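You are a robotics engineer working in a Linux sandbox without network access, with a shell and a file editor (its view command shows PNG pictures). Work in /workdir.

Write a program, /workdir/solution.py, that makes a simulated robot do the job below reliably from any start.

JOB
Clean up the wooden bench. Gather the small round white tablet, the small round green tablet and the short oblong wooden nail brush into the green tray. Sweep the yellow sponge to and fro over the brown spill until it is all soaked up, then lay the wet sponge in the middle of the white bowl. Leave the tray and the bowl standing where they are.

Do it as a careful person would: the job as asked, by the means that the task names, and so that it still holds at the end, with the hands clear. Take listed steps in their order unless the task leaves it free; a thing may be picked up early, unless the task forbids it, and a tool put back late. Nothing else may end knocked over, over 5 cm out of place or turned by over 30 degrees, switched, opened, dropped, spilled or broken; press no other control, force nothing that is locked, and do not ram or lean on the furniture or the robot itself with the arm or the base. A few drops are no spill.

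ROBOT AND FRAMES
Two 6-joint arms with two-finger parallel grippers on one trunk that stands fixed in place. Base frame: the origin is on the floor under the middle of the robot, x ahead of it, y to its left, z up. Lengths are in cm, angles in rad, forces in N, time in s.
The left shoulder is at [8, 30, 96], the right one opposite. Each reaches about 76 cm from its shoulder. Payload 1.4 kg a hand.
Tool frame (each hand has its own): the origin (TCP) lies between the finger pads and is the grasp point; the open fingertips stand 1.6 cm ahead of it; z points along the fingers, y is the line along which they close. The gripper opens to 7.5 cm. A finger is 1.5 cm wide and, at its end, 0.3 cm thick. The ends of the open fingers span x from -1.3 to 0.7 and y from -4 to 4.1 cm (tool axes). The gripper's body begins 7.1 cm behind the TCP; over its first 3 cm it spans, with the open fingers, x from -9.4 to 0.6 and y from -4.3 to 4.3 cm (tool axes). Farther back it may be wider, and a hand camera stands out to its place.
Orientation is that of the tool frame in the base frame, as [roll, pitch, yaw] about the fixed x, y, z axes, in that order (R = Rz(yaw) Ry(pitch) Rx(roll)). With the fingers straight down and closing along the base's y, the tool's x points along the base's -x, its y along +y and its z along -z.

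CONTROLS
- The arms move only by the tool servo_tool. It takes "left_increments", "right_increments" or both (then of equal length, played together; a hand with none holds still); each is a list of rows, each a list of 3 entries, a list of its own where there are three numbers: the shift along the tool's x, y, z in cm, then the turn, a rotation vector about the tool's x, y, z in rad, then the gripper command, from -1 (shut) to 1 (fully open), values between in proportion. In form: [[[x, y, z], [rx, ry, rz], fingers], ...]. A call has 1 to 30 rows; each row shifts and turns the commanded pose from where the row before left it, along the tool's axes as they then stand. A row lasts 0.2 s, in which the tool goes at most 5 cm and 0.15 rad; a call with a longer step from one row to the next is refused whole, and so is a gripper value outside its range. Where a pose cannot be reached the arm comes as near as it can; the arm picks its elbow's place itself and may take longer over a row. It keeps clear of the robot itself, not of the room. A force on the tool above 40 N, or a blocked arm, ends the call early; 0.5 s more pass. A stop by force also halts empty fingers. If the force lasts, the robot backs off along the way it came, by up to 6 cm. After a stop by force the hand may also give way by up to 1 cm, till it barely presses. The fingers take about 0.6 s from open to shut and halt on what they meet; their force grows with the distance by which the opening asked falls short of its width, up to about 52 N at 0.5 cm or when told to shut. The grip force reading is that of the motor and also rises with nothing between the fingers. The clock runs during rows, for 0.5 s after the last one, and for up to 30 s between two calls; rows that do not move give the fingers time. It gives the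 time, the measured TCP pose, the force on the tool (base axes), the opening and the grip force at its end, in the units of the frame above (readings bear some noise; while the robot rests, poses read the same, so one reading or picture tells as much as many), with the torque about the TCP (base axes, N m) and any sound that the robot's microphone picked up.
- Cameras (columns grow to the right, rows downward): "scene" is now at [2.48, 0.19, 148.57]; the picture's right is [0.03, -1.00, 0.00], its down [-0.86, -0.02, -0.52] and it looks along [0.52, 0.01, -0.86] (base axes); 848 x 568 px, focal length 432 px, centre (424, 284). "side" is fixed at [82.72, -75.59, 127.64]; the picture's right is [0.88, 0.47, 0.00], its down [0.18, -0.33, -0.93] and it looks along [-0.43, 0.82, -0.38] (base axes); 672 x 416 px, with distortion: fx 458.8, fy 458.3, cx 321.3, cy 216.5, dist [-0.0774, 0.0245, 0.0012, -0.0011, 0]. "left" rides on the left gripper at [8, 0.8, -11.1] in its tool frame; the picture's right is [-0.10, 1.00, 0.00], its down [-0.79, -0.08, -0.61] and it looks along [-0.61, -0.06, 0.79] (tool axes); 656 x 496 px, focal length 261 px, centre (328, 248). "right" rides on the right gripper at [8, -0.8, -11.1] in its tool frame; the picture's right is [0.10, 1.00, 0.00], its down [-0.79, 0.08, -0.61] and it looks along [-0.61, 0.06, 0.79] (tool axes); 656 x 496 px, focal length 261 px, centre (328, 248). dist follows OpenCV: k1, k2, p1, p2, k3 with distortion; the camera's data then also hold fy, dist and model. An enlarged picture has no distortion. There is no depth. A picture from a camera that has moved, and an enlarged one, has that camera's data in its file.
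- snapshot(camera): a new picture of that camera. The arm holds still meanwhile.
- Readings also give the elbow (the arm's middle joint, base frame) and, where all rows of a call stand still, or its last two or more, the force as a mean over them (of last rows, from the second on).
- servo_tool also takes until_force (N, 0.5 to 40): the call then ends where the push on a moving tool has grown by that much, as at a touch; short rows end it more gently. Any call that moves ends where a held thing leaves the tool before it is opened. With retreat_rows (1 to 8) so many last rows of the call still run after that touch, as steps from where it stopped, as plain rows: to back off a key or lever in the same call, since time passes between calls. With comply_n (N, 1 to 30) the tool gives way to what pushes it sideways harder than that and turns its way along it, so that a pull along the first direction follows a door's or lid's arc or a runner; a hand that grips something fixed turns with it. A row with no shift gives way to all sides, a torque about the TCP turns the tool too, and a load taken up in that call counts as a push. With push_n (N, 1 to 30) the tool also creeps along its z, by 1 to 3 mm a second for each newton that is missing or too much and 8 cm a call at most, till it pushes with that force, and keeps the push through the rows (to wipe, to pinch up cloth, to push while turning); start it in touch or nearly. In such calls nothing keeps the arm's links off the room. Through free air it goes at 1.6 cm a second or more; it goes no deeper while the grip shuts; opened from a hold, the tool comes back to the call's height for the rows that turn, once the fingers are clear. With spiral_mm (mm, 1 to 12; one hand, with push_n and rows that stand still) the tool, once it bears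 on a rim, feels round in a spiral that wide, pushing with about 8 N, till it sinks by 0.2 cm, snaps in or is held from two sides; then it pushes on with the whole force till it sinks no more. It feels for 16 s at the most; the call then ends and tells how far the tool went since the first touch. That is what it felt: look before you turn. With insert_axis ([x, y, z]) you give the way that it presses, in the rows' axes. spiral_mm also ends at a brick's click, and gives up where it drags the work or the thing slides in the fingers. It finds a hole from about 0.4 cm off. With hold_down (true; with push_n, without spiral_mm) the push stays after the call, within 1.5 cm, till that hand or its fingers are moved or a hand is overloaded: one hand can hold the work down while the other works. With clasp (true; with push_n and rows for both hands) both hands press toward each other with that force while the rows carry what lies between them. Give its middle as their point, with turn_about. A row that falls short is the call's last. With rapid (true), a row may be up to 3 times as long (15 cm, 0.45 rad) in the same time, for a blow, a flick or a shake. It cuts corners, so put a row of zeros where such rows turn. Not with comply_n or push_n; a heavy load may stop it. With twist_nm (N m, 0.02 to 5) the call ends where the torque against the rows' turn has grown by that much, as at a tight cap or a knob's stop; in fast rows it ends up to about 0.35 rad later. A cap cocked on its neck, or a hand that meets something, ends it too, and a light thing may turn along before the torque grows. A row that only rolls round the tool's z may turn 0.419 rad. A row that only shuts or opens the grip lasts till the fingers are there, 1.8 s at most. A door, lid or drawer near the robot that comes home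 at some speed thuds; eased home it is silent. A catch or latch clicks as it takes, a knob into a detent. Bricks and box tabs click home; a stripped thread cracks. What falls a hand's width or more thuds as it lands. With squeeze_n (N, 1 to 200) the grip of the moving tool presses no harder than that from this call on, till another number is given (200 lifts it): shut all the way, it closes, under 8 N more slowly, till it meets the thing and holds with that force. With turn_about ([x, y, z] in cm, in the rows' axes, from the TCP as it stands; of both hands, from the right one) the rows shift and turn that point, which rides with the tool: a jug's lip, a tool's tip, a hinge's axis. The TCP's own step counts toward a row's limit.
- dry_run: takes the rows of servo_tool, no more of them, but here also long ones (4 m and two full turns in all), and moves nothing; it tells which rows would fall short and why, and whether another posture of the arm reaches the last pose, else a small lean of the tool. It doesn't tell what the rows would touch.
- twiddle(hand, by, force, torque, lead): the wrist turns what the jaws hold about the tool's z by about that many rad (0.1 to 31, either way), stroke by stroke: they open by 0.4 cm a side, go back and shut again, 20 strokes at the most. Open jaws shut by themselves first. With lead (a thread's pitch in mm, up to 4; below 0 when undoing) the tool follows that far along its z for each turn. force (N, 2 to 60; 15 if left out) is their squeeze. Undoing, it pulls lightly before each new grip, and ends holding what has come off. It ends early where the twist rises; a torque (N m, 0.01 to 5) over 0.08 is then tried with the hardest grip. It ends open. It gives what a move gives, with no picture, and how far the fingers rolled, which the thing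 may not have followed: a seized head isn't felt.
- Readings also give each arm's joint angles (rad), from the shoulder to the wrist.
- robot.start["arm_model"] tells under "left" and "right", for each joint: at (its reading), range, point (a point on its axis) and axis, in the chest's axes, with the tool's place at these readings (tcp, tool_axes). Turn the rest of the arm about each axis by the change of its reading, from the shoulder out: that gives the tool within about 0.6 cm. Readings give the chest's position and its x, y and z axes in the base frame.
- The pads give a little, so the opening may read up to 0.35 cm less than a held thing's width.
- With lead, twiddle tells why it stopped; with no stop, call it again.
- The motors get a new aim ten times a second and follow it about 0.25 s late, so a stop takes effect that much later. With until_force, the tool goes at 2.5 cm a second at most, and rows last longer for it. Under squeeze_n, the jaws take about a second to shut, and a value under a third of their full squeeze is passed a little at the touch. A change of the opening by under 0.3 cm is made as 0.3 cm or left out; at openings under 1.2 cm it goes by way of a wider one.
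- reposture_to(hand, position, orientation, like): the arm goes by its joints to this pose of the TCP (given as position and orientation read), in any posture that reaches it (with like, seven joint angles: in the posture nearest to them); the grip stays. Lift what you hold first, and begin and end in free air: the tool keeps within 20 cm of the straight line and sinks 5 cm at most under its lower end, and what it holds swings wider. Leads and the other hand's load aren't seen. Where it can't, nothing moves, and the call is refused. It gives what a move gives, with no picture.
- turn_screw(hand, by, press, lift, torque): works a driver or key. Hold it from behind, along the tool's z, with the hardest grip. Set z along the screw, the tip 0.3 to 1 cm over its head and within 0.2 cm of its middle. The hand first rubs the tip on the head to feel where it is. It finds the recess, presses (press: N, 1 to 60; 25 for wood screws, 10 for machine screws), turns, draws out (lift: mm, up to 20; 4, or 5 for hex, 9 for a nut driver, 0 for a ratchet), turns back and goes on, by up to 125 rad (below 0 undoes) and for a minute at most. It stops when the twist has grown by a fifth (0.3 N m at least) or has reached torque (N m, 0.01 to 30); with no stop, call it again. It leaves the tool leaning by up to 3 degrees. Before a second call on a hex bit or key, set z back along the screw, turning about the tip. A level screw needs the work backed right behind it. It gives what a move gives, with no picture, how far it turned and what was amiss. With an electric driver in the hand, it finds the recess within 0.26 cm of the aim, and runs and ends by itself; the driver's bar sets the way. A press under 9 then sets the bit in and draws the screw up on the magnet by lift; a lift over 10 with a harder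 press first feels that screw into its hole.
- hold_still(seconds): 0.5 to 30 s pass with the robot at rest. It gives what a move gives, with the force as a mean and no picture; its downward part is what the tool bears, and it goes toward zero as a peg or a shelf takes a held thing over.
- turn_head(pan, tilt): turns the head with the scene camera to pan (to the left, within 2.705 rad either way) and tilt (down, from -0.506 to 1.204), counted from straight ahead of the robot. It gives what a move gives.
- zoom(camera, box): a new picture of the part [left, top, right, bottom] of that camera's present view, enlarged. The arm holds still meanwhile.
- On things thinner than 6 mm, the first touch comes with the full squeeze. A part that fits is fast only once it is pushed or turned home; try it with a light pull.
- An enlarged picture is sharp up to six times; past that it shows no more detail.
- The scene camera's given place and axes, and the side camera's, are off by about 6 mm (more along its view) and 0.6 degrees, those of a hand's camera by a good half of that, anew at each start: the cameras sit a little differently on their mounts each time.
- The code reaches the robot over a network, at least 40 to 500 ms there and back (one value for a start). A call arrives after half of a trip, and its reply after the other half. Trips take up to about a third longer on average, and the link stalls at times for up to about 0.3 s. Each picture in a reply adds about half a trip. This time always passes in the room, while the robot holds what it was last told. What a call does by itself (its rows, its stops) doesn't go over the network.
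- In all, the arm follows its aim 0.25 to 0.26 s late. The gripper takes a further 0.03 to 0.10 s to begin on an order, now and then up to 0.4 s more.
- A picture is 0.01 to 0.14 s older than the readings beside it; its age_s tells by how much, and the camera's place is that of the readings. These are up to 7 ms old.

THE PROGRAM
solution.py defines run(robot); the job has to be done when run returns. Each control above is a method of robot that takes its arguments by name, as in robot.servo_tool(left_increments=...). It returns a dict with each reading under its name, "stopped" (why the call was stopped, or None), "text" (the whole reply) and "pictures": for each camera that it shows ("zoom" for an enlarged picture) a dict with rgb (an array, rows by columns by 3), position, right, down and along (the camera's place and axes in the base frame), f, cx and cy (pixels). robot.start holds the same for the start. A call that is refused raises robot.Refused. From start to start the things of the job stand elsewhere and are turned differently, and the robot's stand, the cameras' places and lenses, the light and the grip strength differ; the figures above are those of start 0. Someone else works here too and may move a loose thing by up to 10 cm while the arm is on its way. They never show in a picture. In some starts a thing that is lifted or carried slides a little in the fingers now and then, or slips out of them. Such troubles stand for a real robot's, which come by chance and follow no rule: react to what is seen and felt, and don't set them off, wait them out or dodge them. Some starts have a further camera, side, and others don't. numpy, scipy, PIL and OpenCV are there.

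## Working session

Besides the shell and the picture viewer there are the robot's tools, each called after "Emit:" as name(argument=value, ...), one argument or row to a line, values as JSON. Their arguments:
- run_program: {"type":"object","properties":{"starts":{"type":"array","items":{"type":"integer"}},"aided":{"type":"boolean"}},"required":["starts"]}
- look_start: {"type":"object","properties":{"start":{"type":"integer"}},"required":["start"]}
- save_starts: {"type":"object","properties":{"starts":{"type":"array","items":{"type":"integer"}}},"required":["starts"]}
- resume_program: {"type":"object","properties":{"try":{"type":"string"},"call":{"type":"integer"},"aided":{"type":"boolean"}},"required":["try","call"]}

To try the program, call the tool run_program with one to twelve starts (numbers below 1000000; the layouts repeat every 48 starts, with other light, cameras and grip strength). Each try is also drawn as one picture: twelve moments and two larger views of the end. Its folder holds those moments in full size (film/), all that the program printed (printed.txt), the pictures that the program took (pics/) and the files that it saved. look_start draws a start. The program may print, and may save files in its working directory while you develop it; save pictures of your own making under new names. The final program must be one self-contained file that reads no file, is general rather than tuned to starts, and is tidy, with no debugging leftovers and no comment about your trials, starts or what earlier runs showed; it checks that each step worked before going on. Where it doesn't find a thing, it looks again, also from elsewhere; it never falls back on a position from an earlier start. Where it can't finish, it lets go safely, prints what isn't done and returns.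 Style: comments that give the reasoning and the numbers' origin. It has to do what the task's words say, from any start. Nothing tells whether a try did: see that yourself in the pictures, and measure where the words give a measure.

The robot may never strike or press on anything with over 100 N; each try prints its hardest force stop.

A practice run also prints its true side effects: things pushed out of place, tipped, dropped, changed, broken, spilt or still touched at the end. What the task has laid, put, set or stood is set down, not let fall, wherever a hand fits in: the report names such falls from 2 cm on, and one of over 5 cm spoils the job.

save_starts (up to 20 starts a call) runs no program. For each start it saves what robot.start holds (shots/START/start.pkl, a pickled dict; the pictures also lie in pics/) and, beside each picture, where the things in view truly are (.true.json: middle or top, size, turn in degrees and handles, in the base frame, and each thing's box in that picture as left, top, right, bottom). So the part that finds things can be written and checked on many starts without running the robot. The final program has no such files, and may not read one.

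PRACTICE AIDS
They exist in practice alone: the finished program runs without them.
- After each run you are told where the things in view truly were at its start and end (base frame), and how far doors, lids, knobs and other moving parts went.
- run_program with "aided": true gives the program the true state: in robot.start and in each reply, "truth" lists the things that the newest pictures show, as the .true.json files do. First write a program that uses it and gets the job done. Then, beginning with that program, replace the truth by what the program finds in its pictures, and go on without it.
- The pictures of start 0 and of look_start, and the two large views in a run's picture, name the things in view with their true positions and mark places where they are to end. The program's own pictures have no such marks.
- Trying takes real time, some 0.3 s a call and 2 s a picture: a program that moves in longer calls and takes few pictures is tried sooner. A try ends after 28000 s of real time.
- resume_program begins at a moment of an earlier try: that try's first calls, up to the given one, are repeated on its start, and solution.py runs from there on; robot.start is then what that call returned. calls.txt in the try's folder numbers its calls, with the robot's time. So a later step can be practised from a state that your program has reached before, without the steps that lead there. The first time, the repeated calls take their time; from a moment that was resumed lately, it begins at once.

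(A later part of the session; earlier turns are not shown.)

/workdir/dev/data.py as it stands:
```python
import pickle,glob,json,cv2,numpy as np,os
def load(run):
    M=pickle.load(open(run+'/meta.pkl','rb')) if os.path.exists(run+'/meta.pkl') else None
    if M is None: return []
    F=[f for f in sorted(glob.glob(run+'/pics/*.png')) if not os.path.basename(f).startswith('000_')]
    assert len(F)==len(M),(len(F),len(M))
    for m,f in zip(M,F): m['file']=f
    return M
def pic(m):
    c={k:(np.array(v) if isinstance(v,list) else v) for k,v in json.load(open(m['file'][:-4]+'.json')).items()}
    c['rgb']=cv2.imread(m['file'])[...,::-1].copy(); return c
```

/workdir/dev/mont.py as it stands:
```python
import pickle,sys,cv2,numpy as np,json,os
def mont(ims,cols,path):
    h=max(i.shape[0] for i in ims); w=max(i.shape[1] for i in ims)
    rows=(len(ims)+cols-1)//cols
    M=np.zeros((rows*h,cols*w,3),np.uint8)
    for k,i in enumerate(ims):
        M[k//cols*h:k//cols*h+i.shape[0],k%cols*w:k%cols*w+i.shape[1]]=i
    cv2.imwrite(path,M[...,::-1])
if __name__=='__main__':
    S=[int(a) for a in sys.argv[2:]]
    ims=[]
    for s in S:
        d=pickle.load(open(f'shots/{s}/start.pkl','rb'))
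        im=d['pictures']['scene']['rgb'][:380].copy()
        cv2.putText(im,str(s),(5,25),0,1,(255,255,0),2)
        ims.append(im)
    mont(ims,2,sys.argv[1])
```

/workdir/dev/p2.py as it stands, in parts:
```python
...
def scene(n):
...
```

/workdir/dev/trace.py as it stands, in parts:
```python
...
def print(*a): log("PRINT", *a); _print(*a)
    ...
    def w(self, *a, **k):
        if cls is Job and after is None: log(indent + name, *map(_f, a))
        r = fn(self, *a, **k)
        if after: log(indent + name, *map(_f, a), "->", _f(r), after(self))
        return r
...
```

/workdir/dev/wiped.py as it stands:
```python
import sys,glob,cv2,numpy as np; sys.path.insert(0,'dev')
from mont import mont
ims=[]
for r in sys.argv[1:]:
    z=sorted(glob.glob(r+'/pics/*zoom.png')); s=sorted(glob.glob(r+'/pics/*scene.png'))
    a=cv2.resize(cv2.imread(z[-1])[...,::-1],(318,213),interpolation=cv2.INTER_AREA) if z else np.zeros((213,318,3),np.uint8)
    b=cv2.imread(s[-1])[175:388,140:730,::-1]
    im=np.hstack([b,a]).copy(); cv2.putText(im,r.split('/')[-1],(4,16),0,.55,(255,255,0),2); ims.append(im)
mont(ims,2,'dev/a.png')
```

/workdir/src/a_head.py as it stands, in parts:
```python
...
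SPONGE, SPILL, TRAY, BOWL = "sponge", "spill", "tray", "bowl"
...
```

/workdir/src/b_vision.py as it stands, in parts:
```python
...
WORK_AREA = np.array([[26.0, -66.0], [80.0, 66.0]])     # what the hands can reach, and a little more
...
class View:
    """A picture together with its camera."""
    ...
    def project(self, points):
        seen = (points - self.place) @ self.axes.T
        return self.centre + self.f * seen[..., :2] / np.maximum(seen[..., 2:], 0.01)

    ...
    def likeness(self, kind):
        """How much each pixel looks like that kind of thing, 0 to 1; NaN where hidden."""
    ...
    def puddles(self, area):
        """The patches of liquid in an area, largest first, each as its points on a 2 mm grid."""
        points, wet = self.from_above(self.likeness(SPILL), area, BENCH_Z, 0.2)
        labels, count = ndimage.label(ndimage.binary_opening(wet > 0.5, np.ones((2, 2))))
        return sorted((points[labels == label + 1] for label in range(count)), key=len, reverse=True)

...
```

View /workdir/runs/008_start15/film.png

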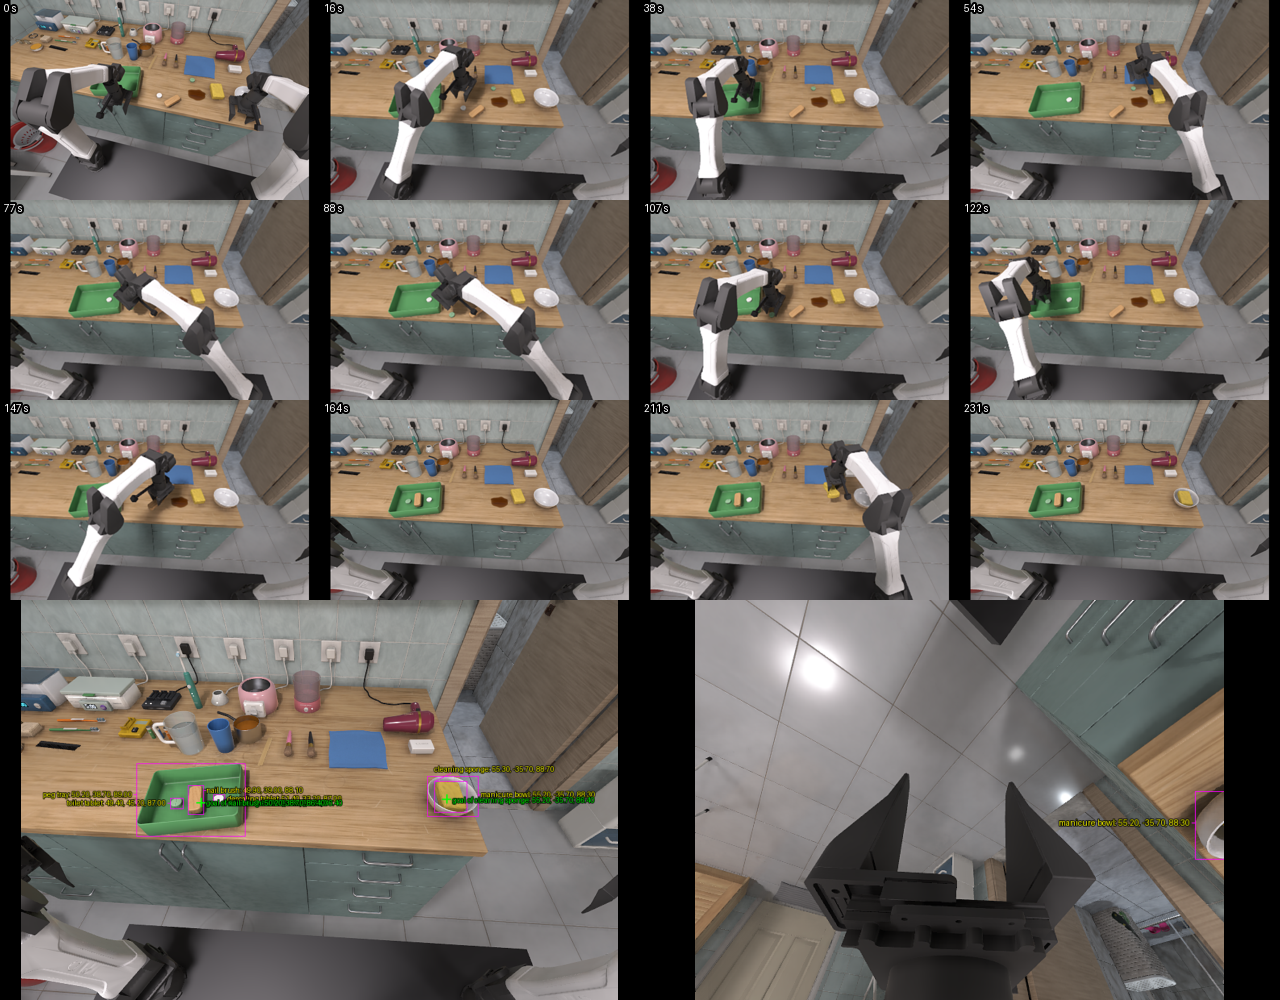

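Emit:
run_program(
  starts=[10,11,12,14,16,17,18,19],
)

```text
start 10: the program ran to its end; ended at 281 s after 150 calls; force stops 0; side effects: none; picture: runs/009_start10/film.png
truly, at the start (base frame, cm): descaling tablet middle [42.9, -0.7, 86.6], turned -121.0 degrees; peg tray top [51.0, 36.7, 86.4], turned -109.0 degrees; toilet tablet middle [58.6, 4.9, 86.6], turned -170.0 degrees; nail brush middle [40.6, 9.1, 87.7], turned 86.0 degrees; cleaning sponge middle [57.0, -20.0, 87.7]; manicure bowl top [50.3, -34.0, 86.4], turned 15.0 degrees; manicure bowl middle [50.3, -34.0, 88.3], turned 15.0 degrees; peg tray middle [51.0, 36.7, 89.0], turned -109.0 degrees; right bench top drawer middle [58.8, -18.0, 73.6], slid to 0.0 (shut 0.0, open 34.3); right bench second drawer middle [58.7, -18.0, 59.3], slid to 0.0 (shut 0.0, open 34.3); bench cupboard right door middle [41.9, 27.1, 45.8], turned to 0.0 degrees (shut 0.0, open 100.0); wax spatula middle [75.0, 23.5, 86.1], turned -94.0 degrees
truly, at the end (base frame, cm): descaling tablet middle [47.8, 31.2, 87.0], turned -80.0 degrees; peg tray top [51.0, 36.7, 86.4], turned -109.0 degrees; toilet tablet middle [52.2, 42.1, 87.0], turned -128.0 degrees; nail brush middle [49.5, 36.4, 88.1], turned 2.0 degrees; cleaning sponge middle [50.4, -34.1, 88.8]; manicure bowl top [50.3, -34.0, 86.4], turned 15.0 degrees; peg tray middle [51.0, 36.7, 89.0], turned -109.0 degrees; manicure bowl middle [50.3, -34.0, 88.3], turned 15.0 degrees
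truly, parts that move: right bench top drawer slides from 0 (shut) to 343 (open) mm: 0 at the start, 0 to 0 on the way, 0 at the end; right bench second drawer slides from 0 (shut) to 343 (open) mm: 0 at the start, 0 to 0 on the way, 0 at the end; bench cupboard right door turns from 0 (shut) to 100 (open) degrees: 0 at the start, 0 to 0 on the way, 0 at the end; brush washer button button slides from 0 (shut) to 3 (open) mm: -0 at the start, -0 to -0 on the way, -0 at the end; wax warmer dial turns from 0 (shut) to 180 (open) degrees: 0 at the start, 0 to 0 on the way, 0 at the end; hair dryer slide switch slides from 0 (shut) to 24 (open) mm: 0 at the start, 0 to 0 on the way, 0 at the end
Starting over, as the left arm stopped short (stopped in row 7 (left hand): the held thing left the tool; the commanded pose is now the measured one).
Starting over, as the right arm stopped short (stopped in row 2 (right hand): the held thing left the tool; the commanded pose is now the measured one).

start 11: the program ran to its end; ended at 200 s after 120 calls; force stops 0; side effects: none; picture: runs/009_start11/film.png
truly, at the start (base frame, cm): descaling tablet middle [43.7, -4.4, 86.6], turned -99.0 degrees; peg tray top [53.6, 28.6, 86.4], turned -93.0 degrees; toilet tablet middle [60.9, 0.4, 86.6], turned 72.0 degrees; nail brush middle [45.0, 8.2, 87.7], turned 82.0 degrees; cleaning sponge middle [57.0, -20.0, 87.7]; manicure bowl middle [53.6, -33.2, 88.3], turned 96.0 degrees; peg tray middle [53.6, 28.6, 89.0], turned -93.0 degrees; right bench top drawer middle [58.8, -18.0, 73.6], slid to 0.0 (shut 0.0, open 34.3); right bench second drawer middle [58.7, -18.0, 59.3], slid to 0.0 (shut 0.0, open 34.3); curd soap bar middle [79.5, -32.0, 87.3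], turned -86.0 degrees; face cloth middle [78.3, -9.2, 86.3], its own corners [[67.6, 0.5, 86.5], [68.4, -19.2, 86.3], [88.3, -18.5, 86.3], [87.5, 1.2, 86.4]], 100% lying open; bench cupboard right door middle [41.9, 27.1, 45.8], turned to 0.0 degrees (shut 0.0, open 100.0); wax spatula middle [75.0, 23.5, 86.1], turned -94.0 degrees
truly, at the end (base frame, cm): descaling tablet middle [54.9, 33.8, 87.0], turned -54.0 degrees; peg tray top [53.7, 28.6, 86.4], turned -93.0 degrees; toilet tablet middle [54.5, 21.5, 87.0], turned 107.0 degrees; nail brush middle [51.5, 27.9, 88.1], turned 118.0 degrees; cleaning sponge middle [53.5, -33.6, 88.9]; manicure bowl top [53.6, -33.2, 86.4], turned 96.0 degrees; manicure bowl middle [53.6, -33.2, 88.3], turned 96.0 degrees; peg tray middle [53.7, 28.6, 89.0], turned -93.0 degrees
truly, parts that move: right bench top drawer slides from 0 (shut) to 343 (open) mm: 0 at the start, 0 to 0 on the way, 0 at the end; right bench second drawer slides from 0 (shut) to 343 (open) mm: 0 at the start, 0 to 0 on the way, 0 at the end; bench cupboard right door turns from 0 (shut) to 100 (open) degrees: 0 at the start, 0 to 0 on the way, 0 at the end; wax warmer dial turns from 0 (shut) to 180 (open) degrees: 0 at the start, 0 to 0 on the way, 0 at the end; brush washer button button slides from 0 (shut) to 3 (open) mm: -0 at the start, -0 to -0 on the way, -0 at the end

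start 12: the program ran to its end; ended at 184 s after 118 calls; force stops 0; side effects: none; picture: runs/009_start12/film.png
truly, at the start (base frame, cm): descaling tablet middle [37.1, 2.8, 86.6], turned 88.0 degrees; peg tray top [46.1, 32.6, 86.4], turned 162.0 degrees; toilet tablet middle [59.4, 13.1, 86.6], turned -120.0 degrees; nail brush middle [50.9, 5.6, 87.7], turned 71.0 degrees; cleaning sponge middle [52.0, -20.0, 87.7]; manicure bowl top [44.1, -34.0, 86.4], turned 167.0 degrees; peg tray middle [46.1, 32.6, 89.0], turned 162.0 degrees; manicure bowl middle [44.1, -34.0, 88.3], turned 167.0 degrees; wax spatula middle [70.0, 23.5, 86.1], turned -94.0 degrees; rinsing beaker middle [71.0, 38.0, 91.0], turned -90.0 degrees; blush brush middle [73.9, 15.6, 87.4], turned -85.0 degrees; wax pot middle [79.2, 34.4, 89.8], turned -110.0 degrees; measuring jug middle [69.6, 52.3, 92.0], turned -80.0 degrees; right bench top drawer middle [53.8, -18.0, 73.6], slid to 0.0 (shut 0.0, open 34.3); powder brush middle [74.0, 7.4, 87.4], turned -85.0 degrees; battery middle [75.0, 56.9, 88.5], turned -90.0 degrees
truly, at the end (base frame, cm): descaling tablet middle [39.7, 33.8, 87.0], turned 128.0 degrees; peg tray top [46.1, 32.6, 86.4], turned 162.0 degrees; toilet tablet middle [51.0, 29.9, 87.0], turned -101.0 degrees; nail brush middle [45.4, 31.9, 88.1], turned 46.0 degrees; cleaning sponge middle [44.1, -34.0, 88.8]; manicure bowl top [44.1, -34.0, 86.4], turned 167.0 degrees; manicure bowl middle [44.1, -34.0, 88.3], turned 167.0 degrees; peg tray middle [46.1, 32.6, 89.0], turned 162.0 degrees
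truly, parts that move: right bench top drawer slides from 0 (shut) to 343 (open) mm: 0 at the start, 0 to 0 on the way, 0 at the end; right bench second drawer slides from 0 (shut) to 343 (open) mm: 0 at the start, 0 to 0 on the way, 0 at the end; bench cupboard right door turns from 0 (shut) to 100 (open) degrees: 0 at the start, 0 to 0 on the way, 0 at the end; wax warmer dial turns from 0 (shut) to 180 (open) degrees: 0 at the start, 0 to 0 on the way, 0 at the end; brush washer button button slides from 0 (shut) to 3 (open) mm: -0 at the start, -0 to -0 on the way, -0 at the end

start 14: the program ran to its end; ended at 224 s after 144 calls; force stops 0; side effects: none; picture: runs/009_start14/film.png
truly, at the start (base frame, cm): descaling tablet middle [41.1, -0.6, 86.6], turned -108.0 degrees; peg tray top [54.3, 30.4, 86.4], turned -81.0 degrees; toilet tablet middle [55.2, 1.3, 86.6], turned 16.0 degrees; nail brush middle [43.1, 9.5, 87.7], turned 64.0 degrees; cleaning sponge middle [57.0, -20.0, 87.7]; manicure bowl top [56.4, -35.7, 86.4], turned 38.0 degrees; manicure bowl middle [56.4, -35.7, 88.3], turned 38.0 degrees; peg tray middle [54.3, 30.4, 89.0], turned -81.0 degrees; right bench top drawer middle [58.8, -18.0, 73.6], slid to 0.0 (shut 0.0, open 34.3); right bench second drawer middle [58.7, -18.0, 59.3], slid to 0.0 (shut 0.0, open 34.3); curd soap bar middle [79.5, -32.0, 87.3], turned -86.0 degrees; face cloth middle [78.3, -9.2, 86.3], its own corners [[67.6, 0.5, 86.5], [68.4, -19.2, 86.3], [88.3, -18.5, 86.3], [87.5, 1.2, 86.4]], 100% lying open; bench cupboard right door middle [41.9, 27.1, 45.8], turned to 0.0 degrees (shut 0.0, open 100.0); wax spatula middle [75.0, 23.5, 86.1], turned -94.0 degrees
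truly, at the end (base frame, cm): descaling tablet middle [54.1, 38.3, 87.0], turned -67.0 degrees; peg tray top [54.3, 30.6, 86.4], turned -81.0 degrees; toilet tablet middle [55.9, 26.6, 87.0], turned 45.0 degrees; nail brush middle [52.2, 31.9, 88.1], turned -104.0 degrees; cleaning sponge middle [56.4, -36.0, 88.8]; manicure bowl top [56.4, -35.7, 86.4], turned 38.0 degrees; peg tray middle [54.3, 30.6, 89.0], turned -81.0 degrees; manicure bowl middle [56.4, -35.7, 88.3], turned 38.0 degrees
truly, parts that move: right bench top drawer slides from 0 (shut) to 343 (open) mm: 0 at the start, 0 to 0 on the way, 0 at the end; right bench second drawer slides from 0 (shut) to 343 (open) mm: 0 at the start, 0 to 0 on the way, 0 at the end; bench cupboard right door turns from 0 (shut) to 100 (open) degrees: 0 at the start, 0 to 0 on the way, 0 at the end; wax warmer dial turns from 0 (shut) to 180 (open) degrees: 0 at the start, 0 to 0 on the way, 0 at the end

start 16: the program ran to its end; ended at 190 s after 117 calls; force stops 0; side effects: none; picture: runs/009_start16/film.png
truly, at the start (base frame, cm): descaling tablet middle [49.2, 5.6, 86.6], turned 80.0 degrees; toilet tablet middle [54.9, 10.0, 86.6], turned 67.0 degrees; nail brush middle [46.5, 12.8, 87.7], turned 15.0 degrees; cleaning sponge middle [57.0, -15.0, 87.7]; manicure bowl top [48.9, -30.9, 86.4], turned -77.0 degrees; peg tray middle [56.1, 36.9, 89.0], turned -92.0 degrees; manicure bowl middle [48.9, -30.9, 88.3], turned -77.0 degrees; wax spatula middle [75.0, 28.5, 86.1], turned -94.0 degrees; right bench top drawer middle [58.8, -13.0, 73.6], slid to 0.0 (shut 0.0, open 34.3); rinsing beaker middle [76.0, 43.0, 91.0], turned -90.0 degrees; blush brush middle [78.9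, 20.6, 87.4], turned -85.0 degrees; powder brush middle [79.0, 12.4, 87.4], turned -85.0 degrees; bench cupboard right door middle [41.9, 32.1, 45.8], turned to 0.0 degrees (shut 0.0, open 100.0); wax pot middle [84.2, 39.4, 89.8], turned -110.0 degrees; measuring jug middle [74.6, 57.3, 92.0], turned -80.0 degrees; right bench second drawer middle [58.7, -13.0, 59.3], slid to 0.0 (shut 0.0, open 34.3)
truly, at the end (base frame, cm): descaling tablet middle [56.2, 31.3, 87.0], turned 111.0 degrees; peg tray top [56.2, 36.9, 86.4], turned -92.0 degrees; toilet tablet middle [56.8, 43.2, 87.0], turned 72.0 degrees; nail brush middle [52.0, 39.0, 88.1], turned -74.0 degrees; cleaning sponge middle [49.0, -31.2, 88.9]; manicure bowl top [48.9, -30.9, 86.4], turned -77.0 degrees; manicure bowl middle [48.9, -30.9, 88.3], turned -77.0 degrees; peg tray middle [56.2, 36.9, 89.0], turned -92.0 degrees
truly, parts that move: right bench top drawer slides from 0 (shut) to 343 (open) mm: 0 at the start, 0 to 0 on the way, 0 at the end; bench cupboard right door turns from 0 (shut) to 100 (open) degrees: 0 at the start, 0 to 0 on the way, 0 at the end; right bench second drawer slides from 0 (shut) to 343 (open) mm: 0 at the start, 0 to 0 on the way, 0 at the end; wax warmer dial turns from 0 (shut) to 180 (open) degrees: 0 at the start, 0 to 0 on the way, 0 at the end

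start 17: the program ran to its end; ended at 209 s after 122 calls; force stops 0; side effects: none; picture: runs/009_start17/film.png
truly, at the start (base frame, cm): descaling tablet middle [45.0, 5.4, 86.6], turned -33.0 degrees; peg tray top [50.4, 33.6, 86.4], turned -77.0 degrees; toilet tablet middle [66.1, 5.8, 86.6], turned 165.0 degrees; nail brush middle [47.8, 12.7, 87.7], turned 8.0 degrees; cleaning sponge middle [57.0, -20.0, 87.7]; manicure bowl top [53.5, -35.7, 86.4], turned 126.0 degrees; manicure bowl middle [53.5, -35.7, 88.3], turned 126.0 degrees; peg tray middle [50.4, 33.6, 89.0], turned -77.0 degrees; right bench top drawer middle [58.8, -18.0, 73.6], slid to 0.0 (shut 0.0, open 34.3); right bench second drawer middle [58.7, -18.0, 59.3], slid to 0.0 (shut 0.0, open 34.3); curd soap bar middle [79.5, -32.0, 87.3], turned -86.0 degrees; face cloth middle [78.3, -9.2, 86.3], its own corners [[67.6, 0.5, 86.5], [68.4, -19.2, 86.3], [88.3, -18.5, 86.3], [87.5, 1.2, 86.4]], 100% lying open; bench cupboard right door middle [41.9, 27.1, 45.8], turned to 0.0 degrees (shut 0.0, open 100.0); wax spatula middle [75.0, 23.5, 86.1], turned -94.0 degrees
truly, at the end (base frame, cm): descaling tablet middle [49.2, 39.3, 87.0], turned 14.0 degrees; peg tray top [50.2, 34.0, 86.4], turned -77.0 degrees; toilet tablet middle [52.6, 27.6, 87.0], turned 172.0 degrees; nail brush middle [50.9, 33.5, 88.1], turned 1.0 degrees; cleaning sponge middle [53.5, -35.8, 88.8]; manicure bowl top [53.5, -35.7, 86.4], turned 126.0 degrees; peg tray middle [50.2, 34.0, 89.0], turned -77.0 degrees; manicure bowl middle [53.5, -35.7, 88.3], turned 126.0 degrees
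truly, parts that move: right bench top drawer slides from 0 (shut) to 343 (open) mm: 0 at the start, 0 to 0 on the way, 0 at the end; right bench second drawer slides from 0 (shut) to 343 (open) mm: 0 at the start, 0 to 0 on the way, 0 at the end; bench cupboard right door turns from 0 (shut) to 100 (open) degrees: 0 at the start, 0 to 0 on the way, 0 at the end; brush washer button button slides from 0 (shut) to 3 (open) mm: -0 at the start, -0 to -0 on the way, -0 at the end; wax warmer dial turns from 0 (shut) to 180 (open) degrees: 0 at the start, 0 to 0 on the way, 0 at the end

start 18: the program ran to its end; ended at 201 s after 125 calls; force stops 0; side effects: none; picture: runs/009_start18/film.png
truly, at the start (base frame, cm): descaling tablet middle [43.5, -8.5, 86.6], turned -98.0 degrees; peg tray top [49.3, 40.5, 86.4], turned 179.0 degrees; toilet tablet middle [64.6, -0.4, 86.6], turned -147.0 degrees; nail brush middle [42.8, 9.8, 87.7], turned -104.0 degrees; cleaning sponge middle [57.0, -20.0, 87.7]; peg tray middle [49.3, 40.5, 89.0], turned 179.0 degrees; manicure bowl middle [56.0, -36.0, 88.3], turned 39.0 degrees; right bench top drawer middle [58.8, -18.0, 73.6], slid to 0.0 (shut 0.0, open 34.3); wax spatula middle [75.0, 23.5, 86.1], turned -94.0 degrees; right bench second drawer middle [58.7, -18.0, 59.3], slid to 0.0 (shut 0.0, open 34.3); rinsing beaker middle [76.0, 38.0, 91.0], turned -90.0 degrees; curd soap bar middle [79.5, -32.0, 87.3], turned -86.0 degrees; blush brush middle [78.9, 15.6, 87.4], turned -85.0 degrees; measuring jug middle [74.6, 52.3, 92.0], turned -80.0 degrees; bench cupboard right door middle [41.9, 27.1, 45.8], turned to 0.0 degrees (shut 0.0, open 100.0); wax pot middle [84.2, 34.4, 89.8],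 turned -110.0 degrees
truly, at the end (base frame, cm): descaling tablet middle [43.0, 40.3, 87.0], turned -38.0 degrees; peg tray top [49.6, 40.5, 86.4], turned 179.0 degrees; toilet tablet middle [55.3, 40.2, 87.0], turned -107.0 degrees; nail brush middle [49.0, 40.2, 88.1], turned 76.0 degrees; cleaning sponge middle [56.0, -36.3, 88.9]; manicure bowl top [56.0, -36.0, 86.4], turned 39.0 degrees; peg tray middle [49.6, 40.5, 89.0], turned 179.0 degrees; manicure bowl middle [56.0, -36.0, 88.3], turned 39.0 degrees
truly, parts that move: right bench top drawer slides from 0 (shut) to 343 (open) mm: 0 at the start, 0 to 0 on the way, 0 at the end; right bench second drawer slides from 0 (shut) to 343 (open) mm: 0 at the start, 0 to 0 on the way, 0 at the end; bench cupboard right door turns from 0 (shut) to 100 (open) degrees: 0 at the start, 0 to 0 on the way, 0 at the end; brush washer button button slides from 0 (shut) to 3 (open) mm: -0 at the start, -0 to -0 on the way, -0 at the end; wax warmer dial turns from 0 (shut) to 180 (open) degrees: 0 at the start, 0 to 0 on the way, 0 at the end

start 19: the program ran to its end; ended at 219 s after 136 calls; force stops 0; side effects: none; picture: runs/009_start19/film.png
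truly, at the start (base frame, cm): descaling tablet middle [45.2, 11.4, 86.6], turned -145.0 degrees; peg tray top [51.7, 35.2, 86.4], turned 119.0 degrees; toilet tablet middle [53.4, 9.8, 86.6], turned -79.0 degrees; nail brush middle [49.4, 1.8, 87.7], turned -3.0 degrees; cleaning sponge middle [57.0, -20.0, 87.7]; manicure bowl top [49.1, -35.2, 86.4], turned -157.0 degrees; manicure bowl middle [49.1, -35.2, 88.3], turned -157.0 degrees; peg tray middle [51.7, 35.2, 89.0], turned 119.0 degrees; right bench top drawer middle [58.8, -18.0, 73.6], slid to 0.0 (shut 0.0, open 34.3); right bench second drawer middle [58.7, -18.0, 59.3], slid to 0.0 (shut 0.0, open 34.3); bench cupboard right door middle [41.9, 27.1, 45.8], turned to 0.0 degrees (shut 0.0, open 100.0); wax spatula middle [75.0, 23.5, 86.1], turned -94.0 degrees
truly, at the end (base frame, cm): descaling tablet middle [48.9, 40.3, 87.0], turned -150.0 degrees; peg tray top [51.8, 35.3, 86.4], turned 119.0 degrees; toilet tablet middle [54.8, 30.1, 87.0], turned -59.0 degrees; nail brush middle [52.0, 35.2, 88.1], turned 15.0 degrees; cleaning sponge middle [49.1, -35.3, 88.8]; manicure bowl top [49.1, -35.2, 86.4], turned -157.0 degrees; peg tray middle [51.8, 35.3, 89.0], turned 119.0 degrees; manicure bowl middle [49.1, -35.2, 88.3], turned -157.0 degrees
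truly, parts that move: right bench top drawer slides from 0 (shut) to 343 (open) mm: 0 at the start, 0 to 0 on the way, 0 at the end; right bench second drawer slides from 0 (shut) to 343 (open) mm: 0 at the start, 0 to 0 on the way, 0 at the end; bench cupboard right door turns from 0 (shut) to 100 (open) degrees: 0 at the start, 0 to 0 on the way, 0 at the end; wax warmer dial turns from 0 (shut) to 180 (open) degrees: 0 at the start, 0 to 0 on the way, 0 at the end
```

```bash
cd /workdir && python dev/wiped.py runs/008_start{13,2,15} runs/009_start{10,11,12,14,16,17,18,19} runs/007_start9 && for s in 10 14 19; do echo == $s; grep "^pick\|^gather\|^carry\|^wipe\|PRINT\|leftov\|None$\|^strad" runs/009_start$s/log.txt | cut -c1-130; done
```

```text
== 10
gather white tablet ['green tablet', 'nail brush']
pick left white[42.51 -0.61 86.  ] yaw -0 m 0.90 plan[42.51 -0.61 86.8 ] [-40.    7.5   0. ] cost 0.06
straddle left white[43.72 -2.16 87.12] yaw -0 m 0.87 axes[-40.   8.   0.]
carry plan[48.5  31.25 87.31] [0.   5.   0.02] cost 0.05
gather green tablet ['nail brush']
pick left green[58.2   5.05 86.  ] yaw 0 m 0.90 plan[58.2   5.05 86.8 ] [-25.  30.   0.] cost 1.00
straddle left green[60.01  4.5  87.86] yaw 0 m 0.87 axes[-25.  30.  -0.]
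carry plan[52.4 42.6 87.5] [15.   20.   -0.09] cost 0.43
gather nail brush []
pick left nail [40.21  9.15 86.  ] yaw 86 m 0.76 plan[40.21  9.15 87.9 ] [265.82   0.     0.  ] cost 0.10
carry plan[49.04 37.41 88.32] [-15.     0.     0.21] cost 0.09
PRINT Starting over, as the left arm stopped short (stopped in row 7 (left hand): the held thing left the tool; the commanded pose
gather nail brush []
pick left nail [49.53 15.52 86.  ] yaw 66 m 0.80 plan[49.53 15.52 87.9 ] [65.87  5.    0.  ] cost 0.23
carry plan[50.46 36.93 88.33] [ 0.    5.   -0.09] cost 0.02
wipe_and_stow
pick right spong[ 56.58 -20.01  86.  ] yaw 12 m 0.86 plan[ 56.58 -20.01  87.8 ] [11.87 22.5   0.  ] cost 0.56
wipe array(1554, 3) 0.80
PRINT Starting over, as the right arm stopped short (stopped in row 2 (right hand): the held thing left the tool; the commanded po
wipe_and_stow
pick right spong[ 56.41 -19.44  86.  ] yaw 15 m 0.86 plan[ 56.41 -19.44  87.8 ] [14.58 22.5   0.  ] cost 0.99
wipe array(1554, 3) 0.80
carry plan[ 49.95 -34.04  89.07] [ 0.   20.    0.21] cost 0.31
leftovers -> [] 
leftovers -> [] 
== 14
gather white tablet ['green tablet', 'nail brush']
pick left white[41.49  0.8  86.  ] yaw 0 m 0.89 plan[41.49  0.8  86.8 ] [-25.    2.5   0. ] cost 0.01
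straddle left white[41.05 -1.06 86.64] yaw 0 m 0.89 axes[-25.   2.   0.]
carry plan[54.07 38.28 87.38] [15.   10.   -0.21] cost 0.13
gather green tablet ['nail brush']
pick left green[55.79  2.74 86.  ] yaw -0 m 0.90 plan[55.79  2.74 86.8 ] [-30.   27.5   0. ] cost 0.84
straddle left green[55.31  0.79 86.66] yaw -0 m 0.88 axes[-30.  27.   0.]
carry plan[55.86 26.66 87.4 ] [ 0.   20.   -0.03] cost 0.34
gather nail brush []
pick left nail [43.45 10.85 86.  ] yaw 64 m 0.79 plan[43.45 10.85 87.9 ] [244.13   0.     0.  ] cost 0.21
carry plan[51.98 32.13 88.32] [75.    0.    0.38] cost 0.44
  find white tablet head -> None
  find white tablet head -> None
  find white tablet head -> None
  find white tablet head -> None
  find white tablet head -> None
  find white tablet head -> None
wipe_and_stow
pick right spong[ 57.28 -18.69  86.  ] yaw 12 m 0.87 plan[ 57.28 -18.69  87.8 ] [11.58 25.    0.  ] cost 0.69
wipe array(1581, 3) 0.80
carry plan[ 56.56 -34.3   88.91] [ 0.   25.    0.02] cost 0.39
leftovers -> [] 
  find white tablet head -> None
  find white tablet head -> None
  find white tablet head -> None
  find white tablet head -> None
  find white tablet head -> None
  find white tablet head -> None
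leftovers -> [] 
== 19
gather white tablet ['green tablet', 'nail brush']
pick left white[45.56 11.83 86.  ] yaw -0 m 0.90 plan[45.56 11.83 86.8 ] [-25.   0.   0.] cost 0.00
straddle left white[45.18 10.74 86.32] yaw -0 m 0.90 axes[-25.  -0.   0.]
carry plan[49.08 40.73 87.2 ] [-30.     0.    -0.21] cost 0.06
gather green tablet ['nail brush']
pick left green[53.76 10.21 86.  ] yaw -0 m 0.90 plan[53.76 10.21 86.8 ] [-20.   17.5   0. ] cost 0.34
straddle left green[54.08  9.26 87.03] yaw -0 m 0.90 axes[-20.  17.  -0.]
carry plan[55.   30.38 87.26] [ 0.   15.   -0.21] cost 0.16
gather nail brush []
pick left nail [49.52  2.11 86.  ] yaw -4 m 0.76 plan[49.52  2.11 87.9 ] [-4.14 17.5   0.  ] cost 0.39
carry plan[52.08 35.62 88.51] [15.   15.   -0.09] cost 0.23
wipe_and_stow
pick right spong[ 57.01 -19.45  86.  ] yaw 11 m 0.86 plan[ 57.01 -19.45  87.8 ] [11.32 25.    0.  ] cost 0.69
wipe array(1566, 3) 0.80
carry plan[ 49.   -34.44  88.94] [ 0.   25.    0.26] cost 0.40
leftovers -> [] 
leftovers -> [] 
```

View /workdir/dev/a.png

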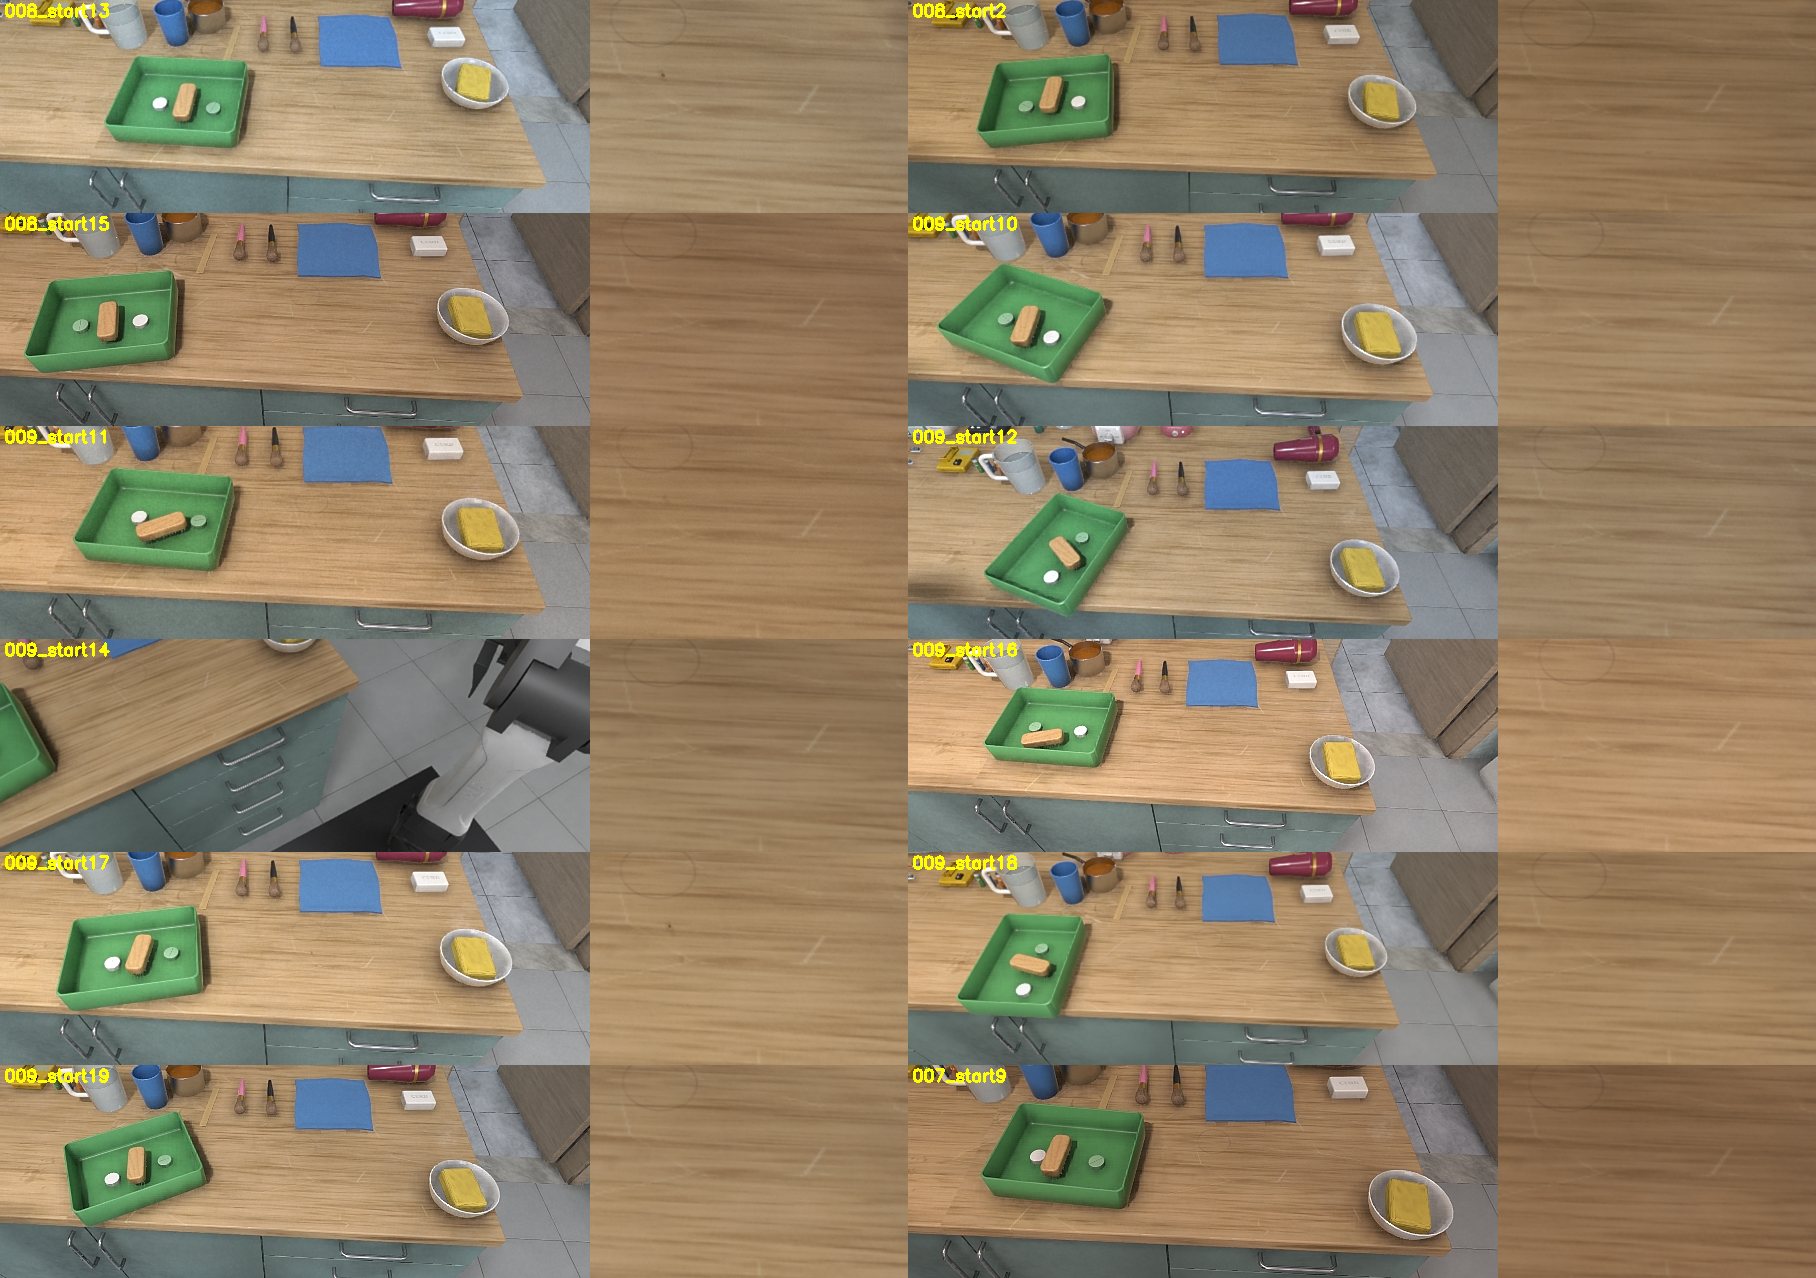

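```bash
cd /workdir && cat > dev/v6.py <<'E'
from v1 import *
import glob
ims=[]
for r in ('runs/008_start13','runs/009_start17'):
    Z=sorted(glob.glob(r+'/pics/*zoom.png')); p=pic(dict(file=Z[-1])); v=View(p)
    like=v.likeness(SPILL); i,j=np.unravel_index(np.argmax(cv2.GaussianBlur(v.red-0.3*v.light,(0,0),3)[60:-60,60:-60]),like[60:-60,60:-60].shape); i+=60; j+=60
    d=np.r_[(np.array([j,i])-v.centre)/v.f,1]@v.axes; P=v.place+d*(86-v.place[2])/d[2]
    print(r,p['rgb'].shape,(i,j),P,'red %.3f yellow %.3f light %.3f like %.2f'%(v.red[i,j],v.yellow[i,j],v.light[i,j],like[i,j]),'px/cm',v.f/np.linalg.norm(P-v.place))
    im=p['rgb'].copy()
    s=pic(dict(file=sorted(glob.glob(r+'/pics/*scene.png'))[1])); w=View(s); sp=w.puddles(WORK_AREA)[0]
    cv2.polylines(im,[cv2.convexHull(np.int32(v.project(sp)))],True,(255,0,255),1)
    ims.append(im)
s=sorted(glob.glob('runs/009_start14/pics/*zoom.png')); print(s)
ims.append(cv2.imread(s[1])[...,::-1])
H=sorted(glob.glob('runs/009_start14/pics/*left.png')); ims.append(cv2.imread(H[-1])[...,::-1])
mont(ims,2,'dev/a.png')
E
python dev/v6.py; grep -n -B3 -A22 "find white tablet head" runs/009_start14/log.txt | sed -n 1,30p | cut -c1-170
```

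```text
runs/008_start13 (568, 848, 3) (np.int64(200), np.int64(194)) [55.09 -8.41 86.  ] red 0.126 yellow 0.248 light -0.445 like 0.46 px/cm 30.009384318034165
runs/009_start17 (568, 848, 3) (np.int64(197), np.int64(212)) [56.03 -3.06 86.  ] red 0.155 yellow 0.228 light -0.478 like 0.75 px/cm 30.383565843404213
['runs/009_start14/pics/106_zoom.png', 'runs/009_start14/pics/107_zoom.png', 'runs/009_start14/pics/108_zoom.png', 'runs/009_start14/pics/142_zoom.png', 'runs/009_start14/pics/158_zoom.png', 'runs/009_start14/pics/159_zoom.png', 'runs/009_start14/pics/160_zoom.png', 'runs/009_start14/pics/169_zoom.png']
96-    rise 95.00 -> None at [51.97 32.12 94.93] lag [-0.09 -0.05 -0.87] ang [75.  2. -4.] w 4.85 t 129
97-    rise 95.00 -> None at [51.97 32.12 94.93] lag [-0.09 -0.05 -0.87] ang [75.  2. -4.] w 4.85 t 129
98-    travel [18. 52. 97.] axes[60. -0.  0.] 95.00 -> None at [18.05 51.99 96.9 ] lag [ 0.05 -0.01 -0.1 ] ang [60. -1. -0.] w 4.85 t 132
99:  find white tablet head -> None
100:  find white tablet head -> None
101:  find white tablet head -> None
102:  find white tablet head -> None
103:  find white tablet head -> None
104:  find white tablet head -> None
105-    travel [ 42.  50. 103.] axes[-10.  15.   0.] 100.00 -> None at [ 41.79  50.03 103.38] lag [-0.21  0.03  0.38] ang [-10.  16.   1.] w 4.85 t 141
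106-    rise 95.00 -> None at [ 41.79  50.03 103.38] lag [-0.21  0.03  0.38] ang [-10.  16.   1.] w 4.85 t 141
107-    travel [18. 52. 97.] axes[60. -0.  0.] 95.00 -> None at [18.08 51.92 97.  ] lag [ 0.08 -0.08 -0.  ] ang [60. -1. -0.] w 4.85 t 144
108-survey -> None 
109-   tray[54.94 32.58 86.  ] yaw 99 m 0.87
110-   bowl[ 56.56 -34.3   86.  ] yaw 0 m 0.65
111-   green[56.76 28.51 86.4 ] yaw 1 m 0.88
112-   nail [52.93 33.79 86.4 ] yaw 75 m 0.91
113-   spong[ 57.28 -18.69  86.  ] yaw 12 m 0.87
114-   white[53.68 38.95 86.4 ] yaw -1 m 0.91
115-   spill (1581, array([ 49.6, -12.6,  86. ]), array([57.6, -2.6, 86. ]))
116-wipe_and_stow
117-pick right spong[ 57.28 -18.69  86.  ] yaw 12 m 0.87 plan[ 57.28 -18.69  87.8 ] [11.58 25.    0.  ] cost 0.69
118-    set_grip 7.50 -> None at [ 18.06 -52.13  96.93] lag [ 0.06 -0.13 -0.07] ang [-60.  -0.  -0.] w 7.50 t 144
119-    travel [ 57.28 -18.69  95.  ] axes[12. 25.  0.] 95.00 -> None at [ 56.98 -18.75  95.26] lag [-0.3  -0.06  0.26] ang [12. 25.  0.] w 7.50 t 150
120-  find sponge hand -> spong[ 56.36 -20.22  86.58] yaw 9 m 0.86
121-    settle [ 56.36 -20.22  92.18] axes[ 9. 25. -0.] -> None at [ 56.33 -20.09  91.9 ] lag [-0.01  0.26 -0.8 ] ang [10. 24. -0.] w 7.50 t 152
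122-  find sponge hand -> spong[ 56.36 -20.44  86.37] yaw 9 m 0.86
123-    settle [ 56.36 -20.44  91.97] axes[ 9. 25.  0.] -> None at [ 56.24 -20.43  91.6 ] lag [-0.24  0.27 -0.99] ang [10. 24.  0.] w 7.50 t 155
124-    settle [ 56.36 -20.44  88.17] axes[ 9. 25.  0.] -> None at [ 56.48 -20.37  88.36] lag [0.   0.21 0.19] ang [10. 25.  0.] w 7.50 t 157
125-    set_grip 0 -> None at [ 56.66 -20.39  88.5 ] lag [0.18 0.19 0.33] ang [ 9. 26.  0.] w 3.24 t 161
```

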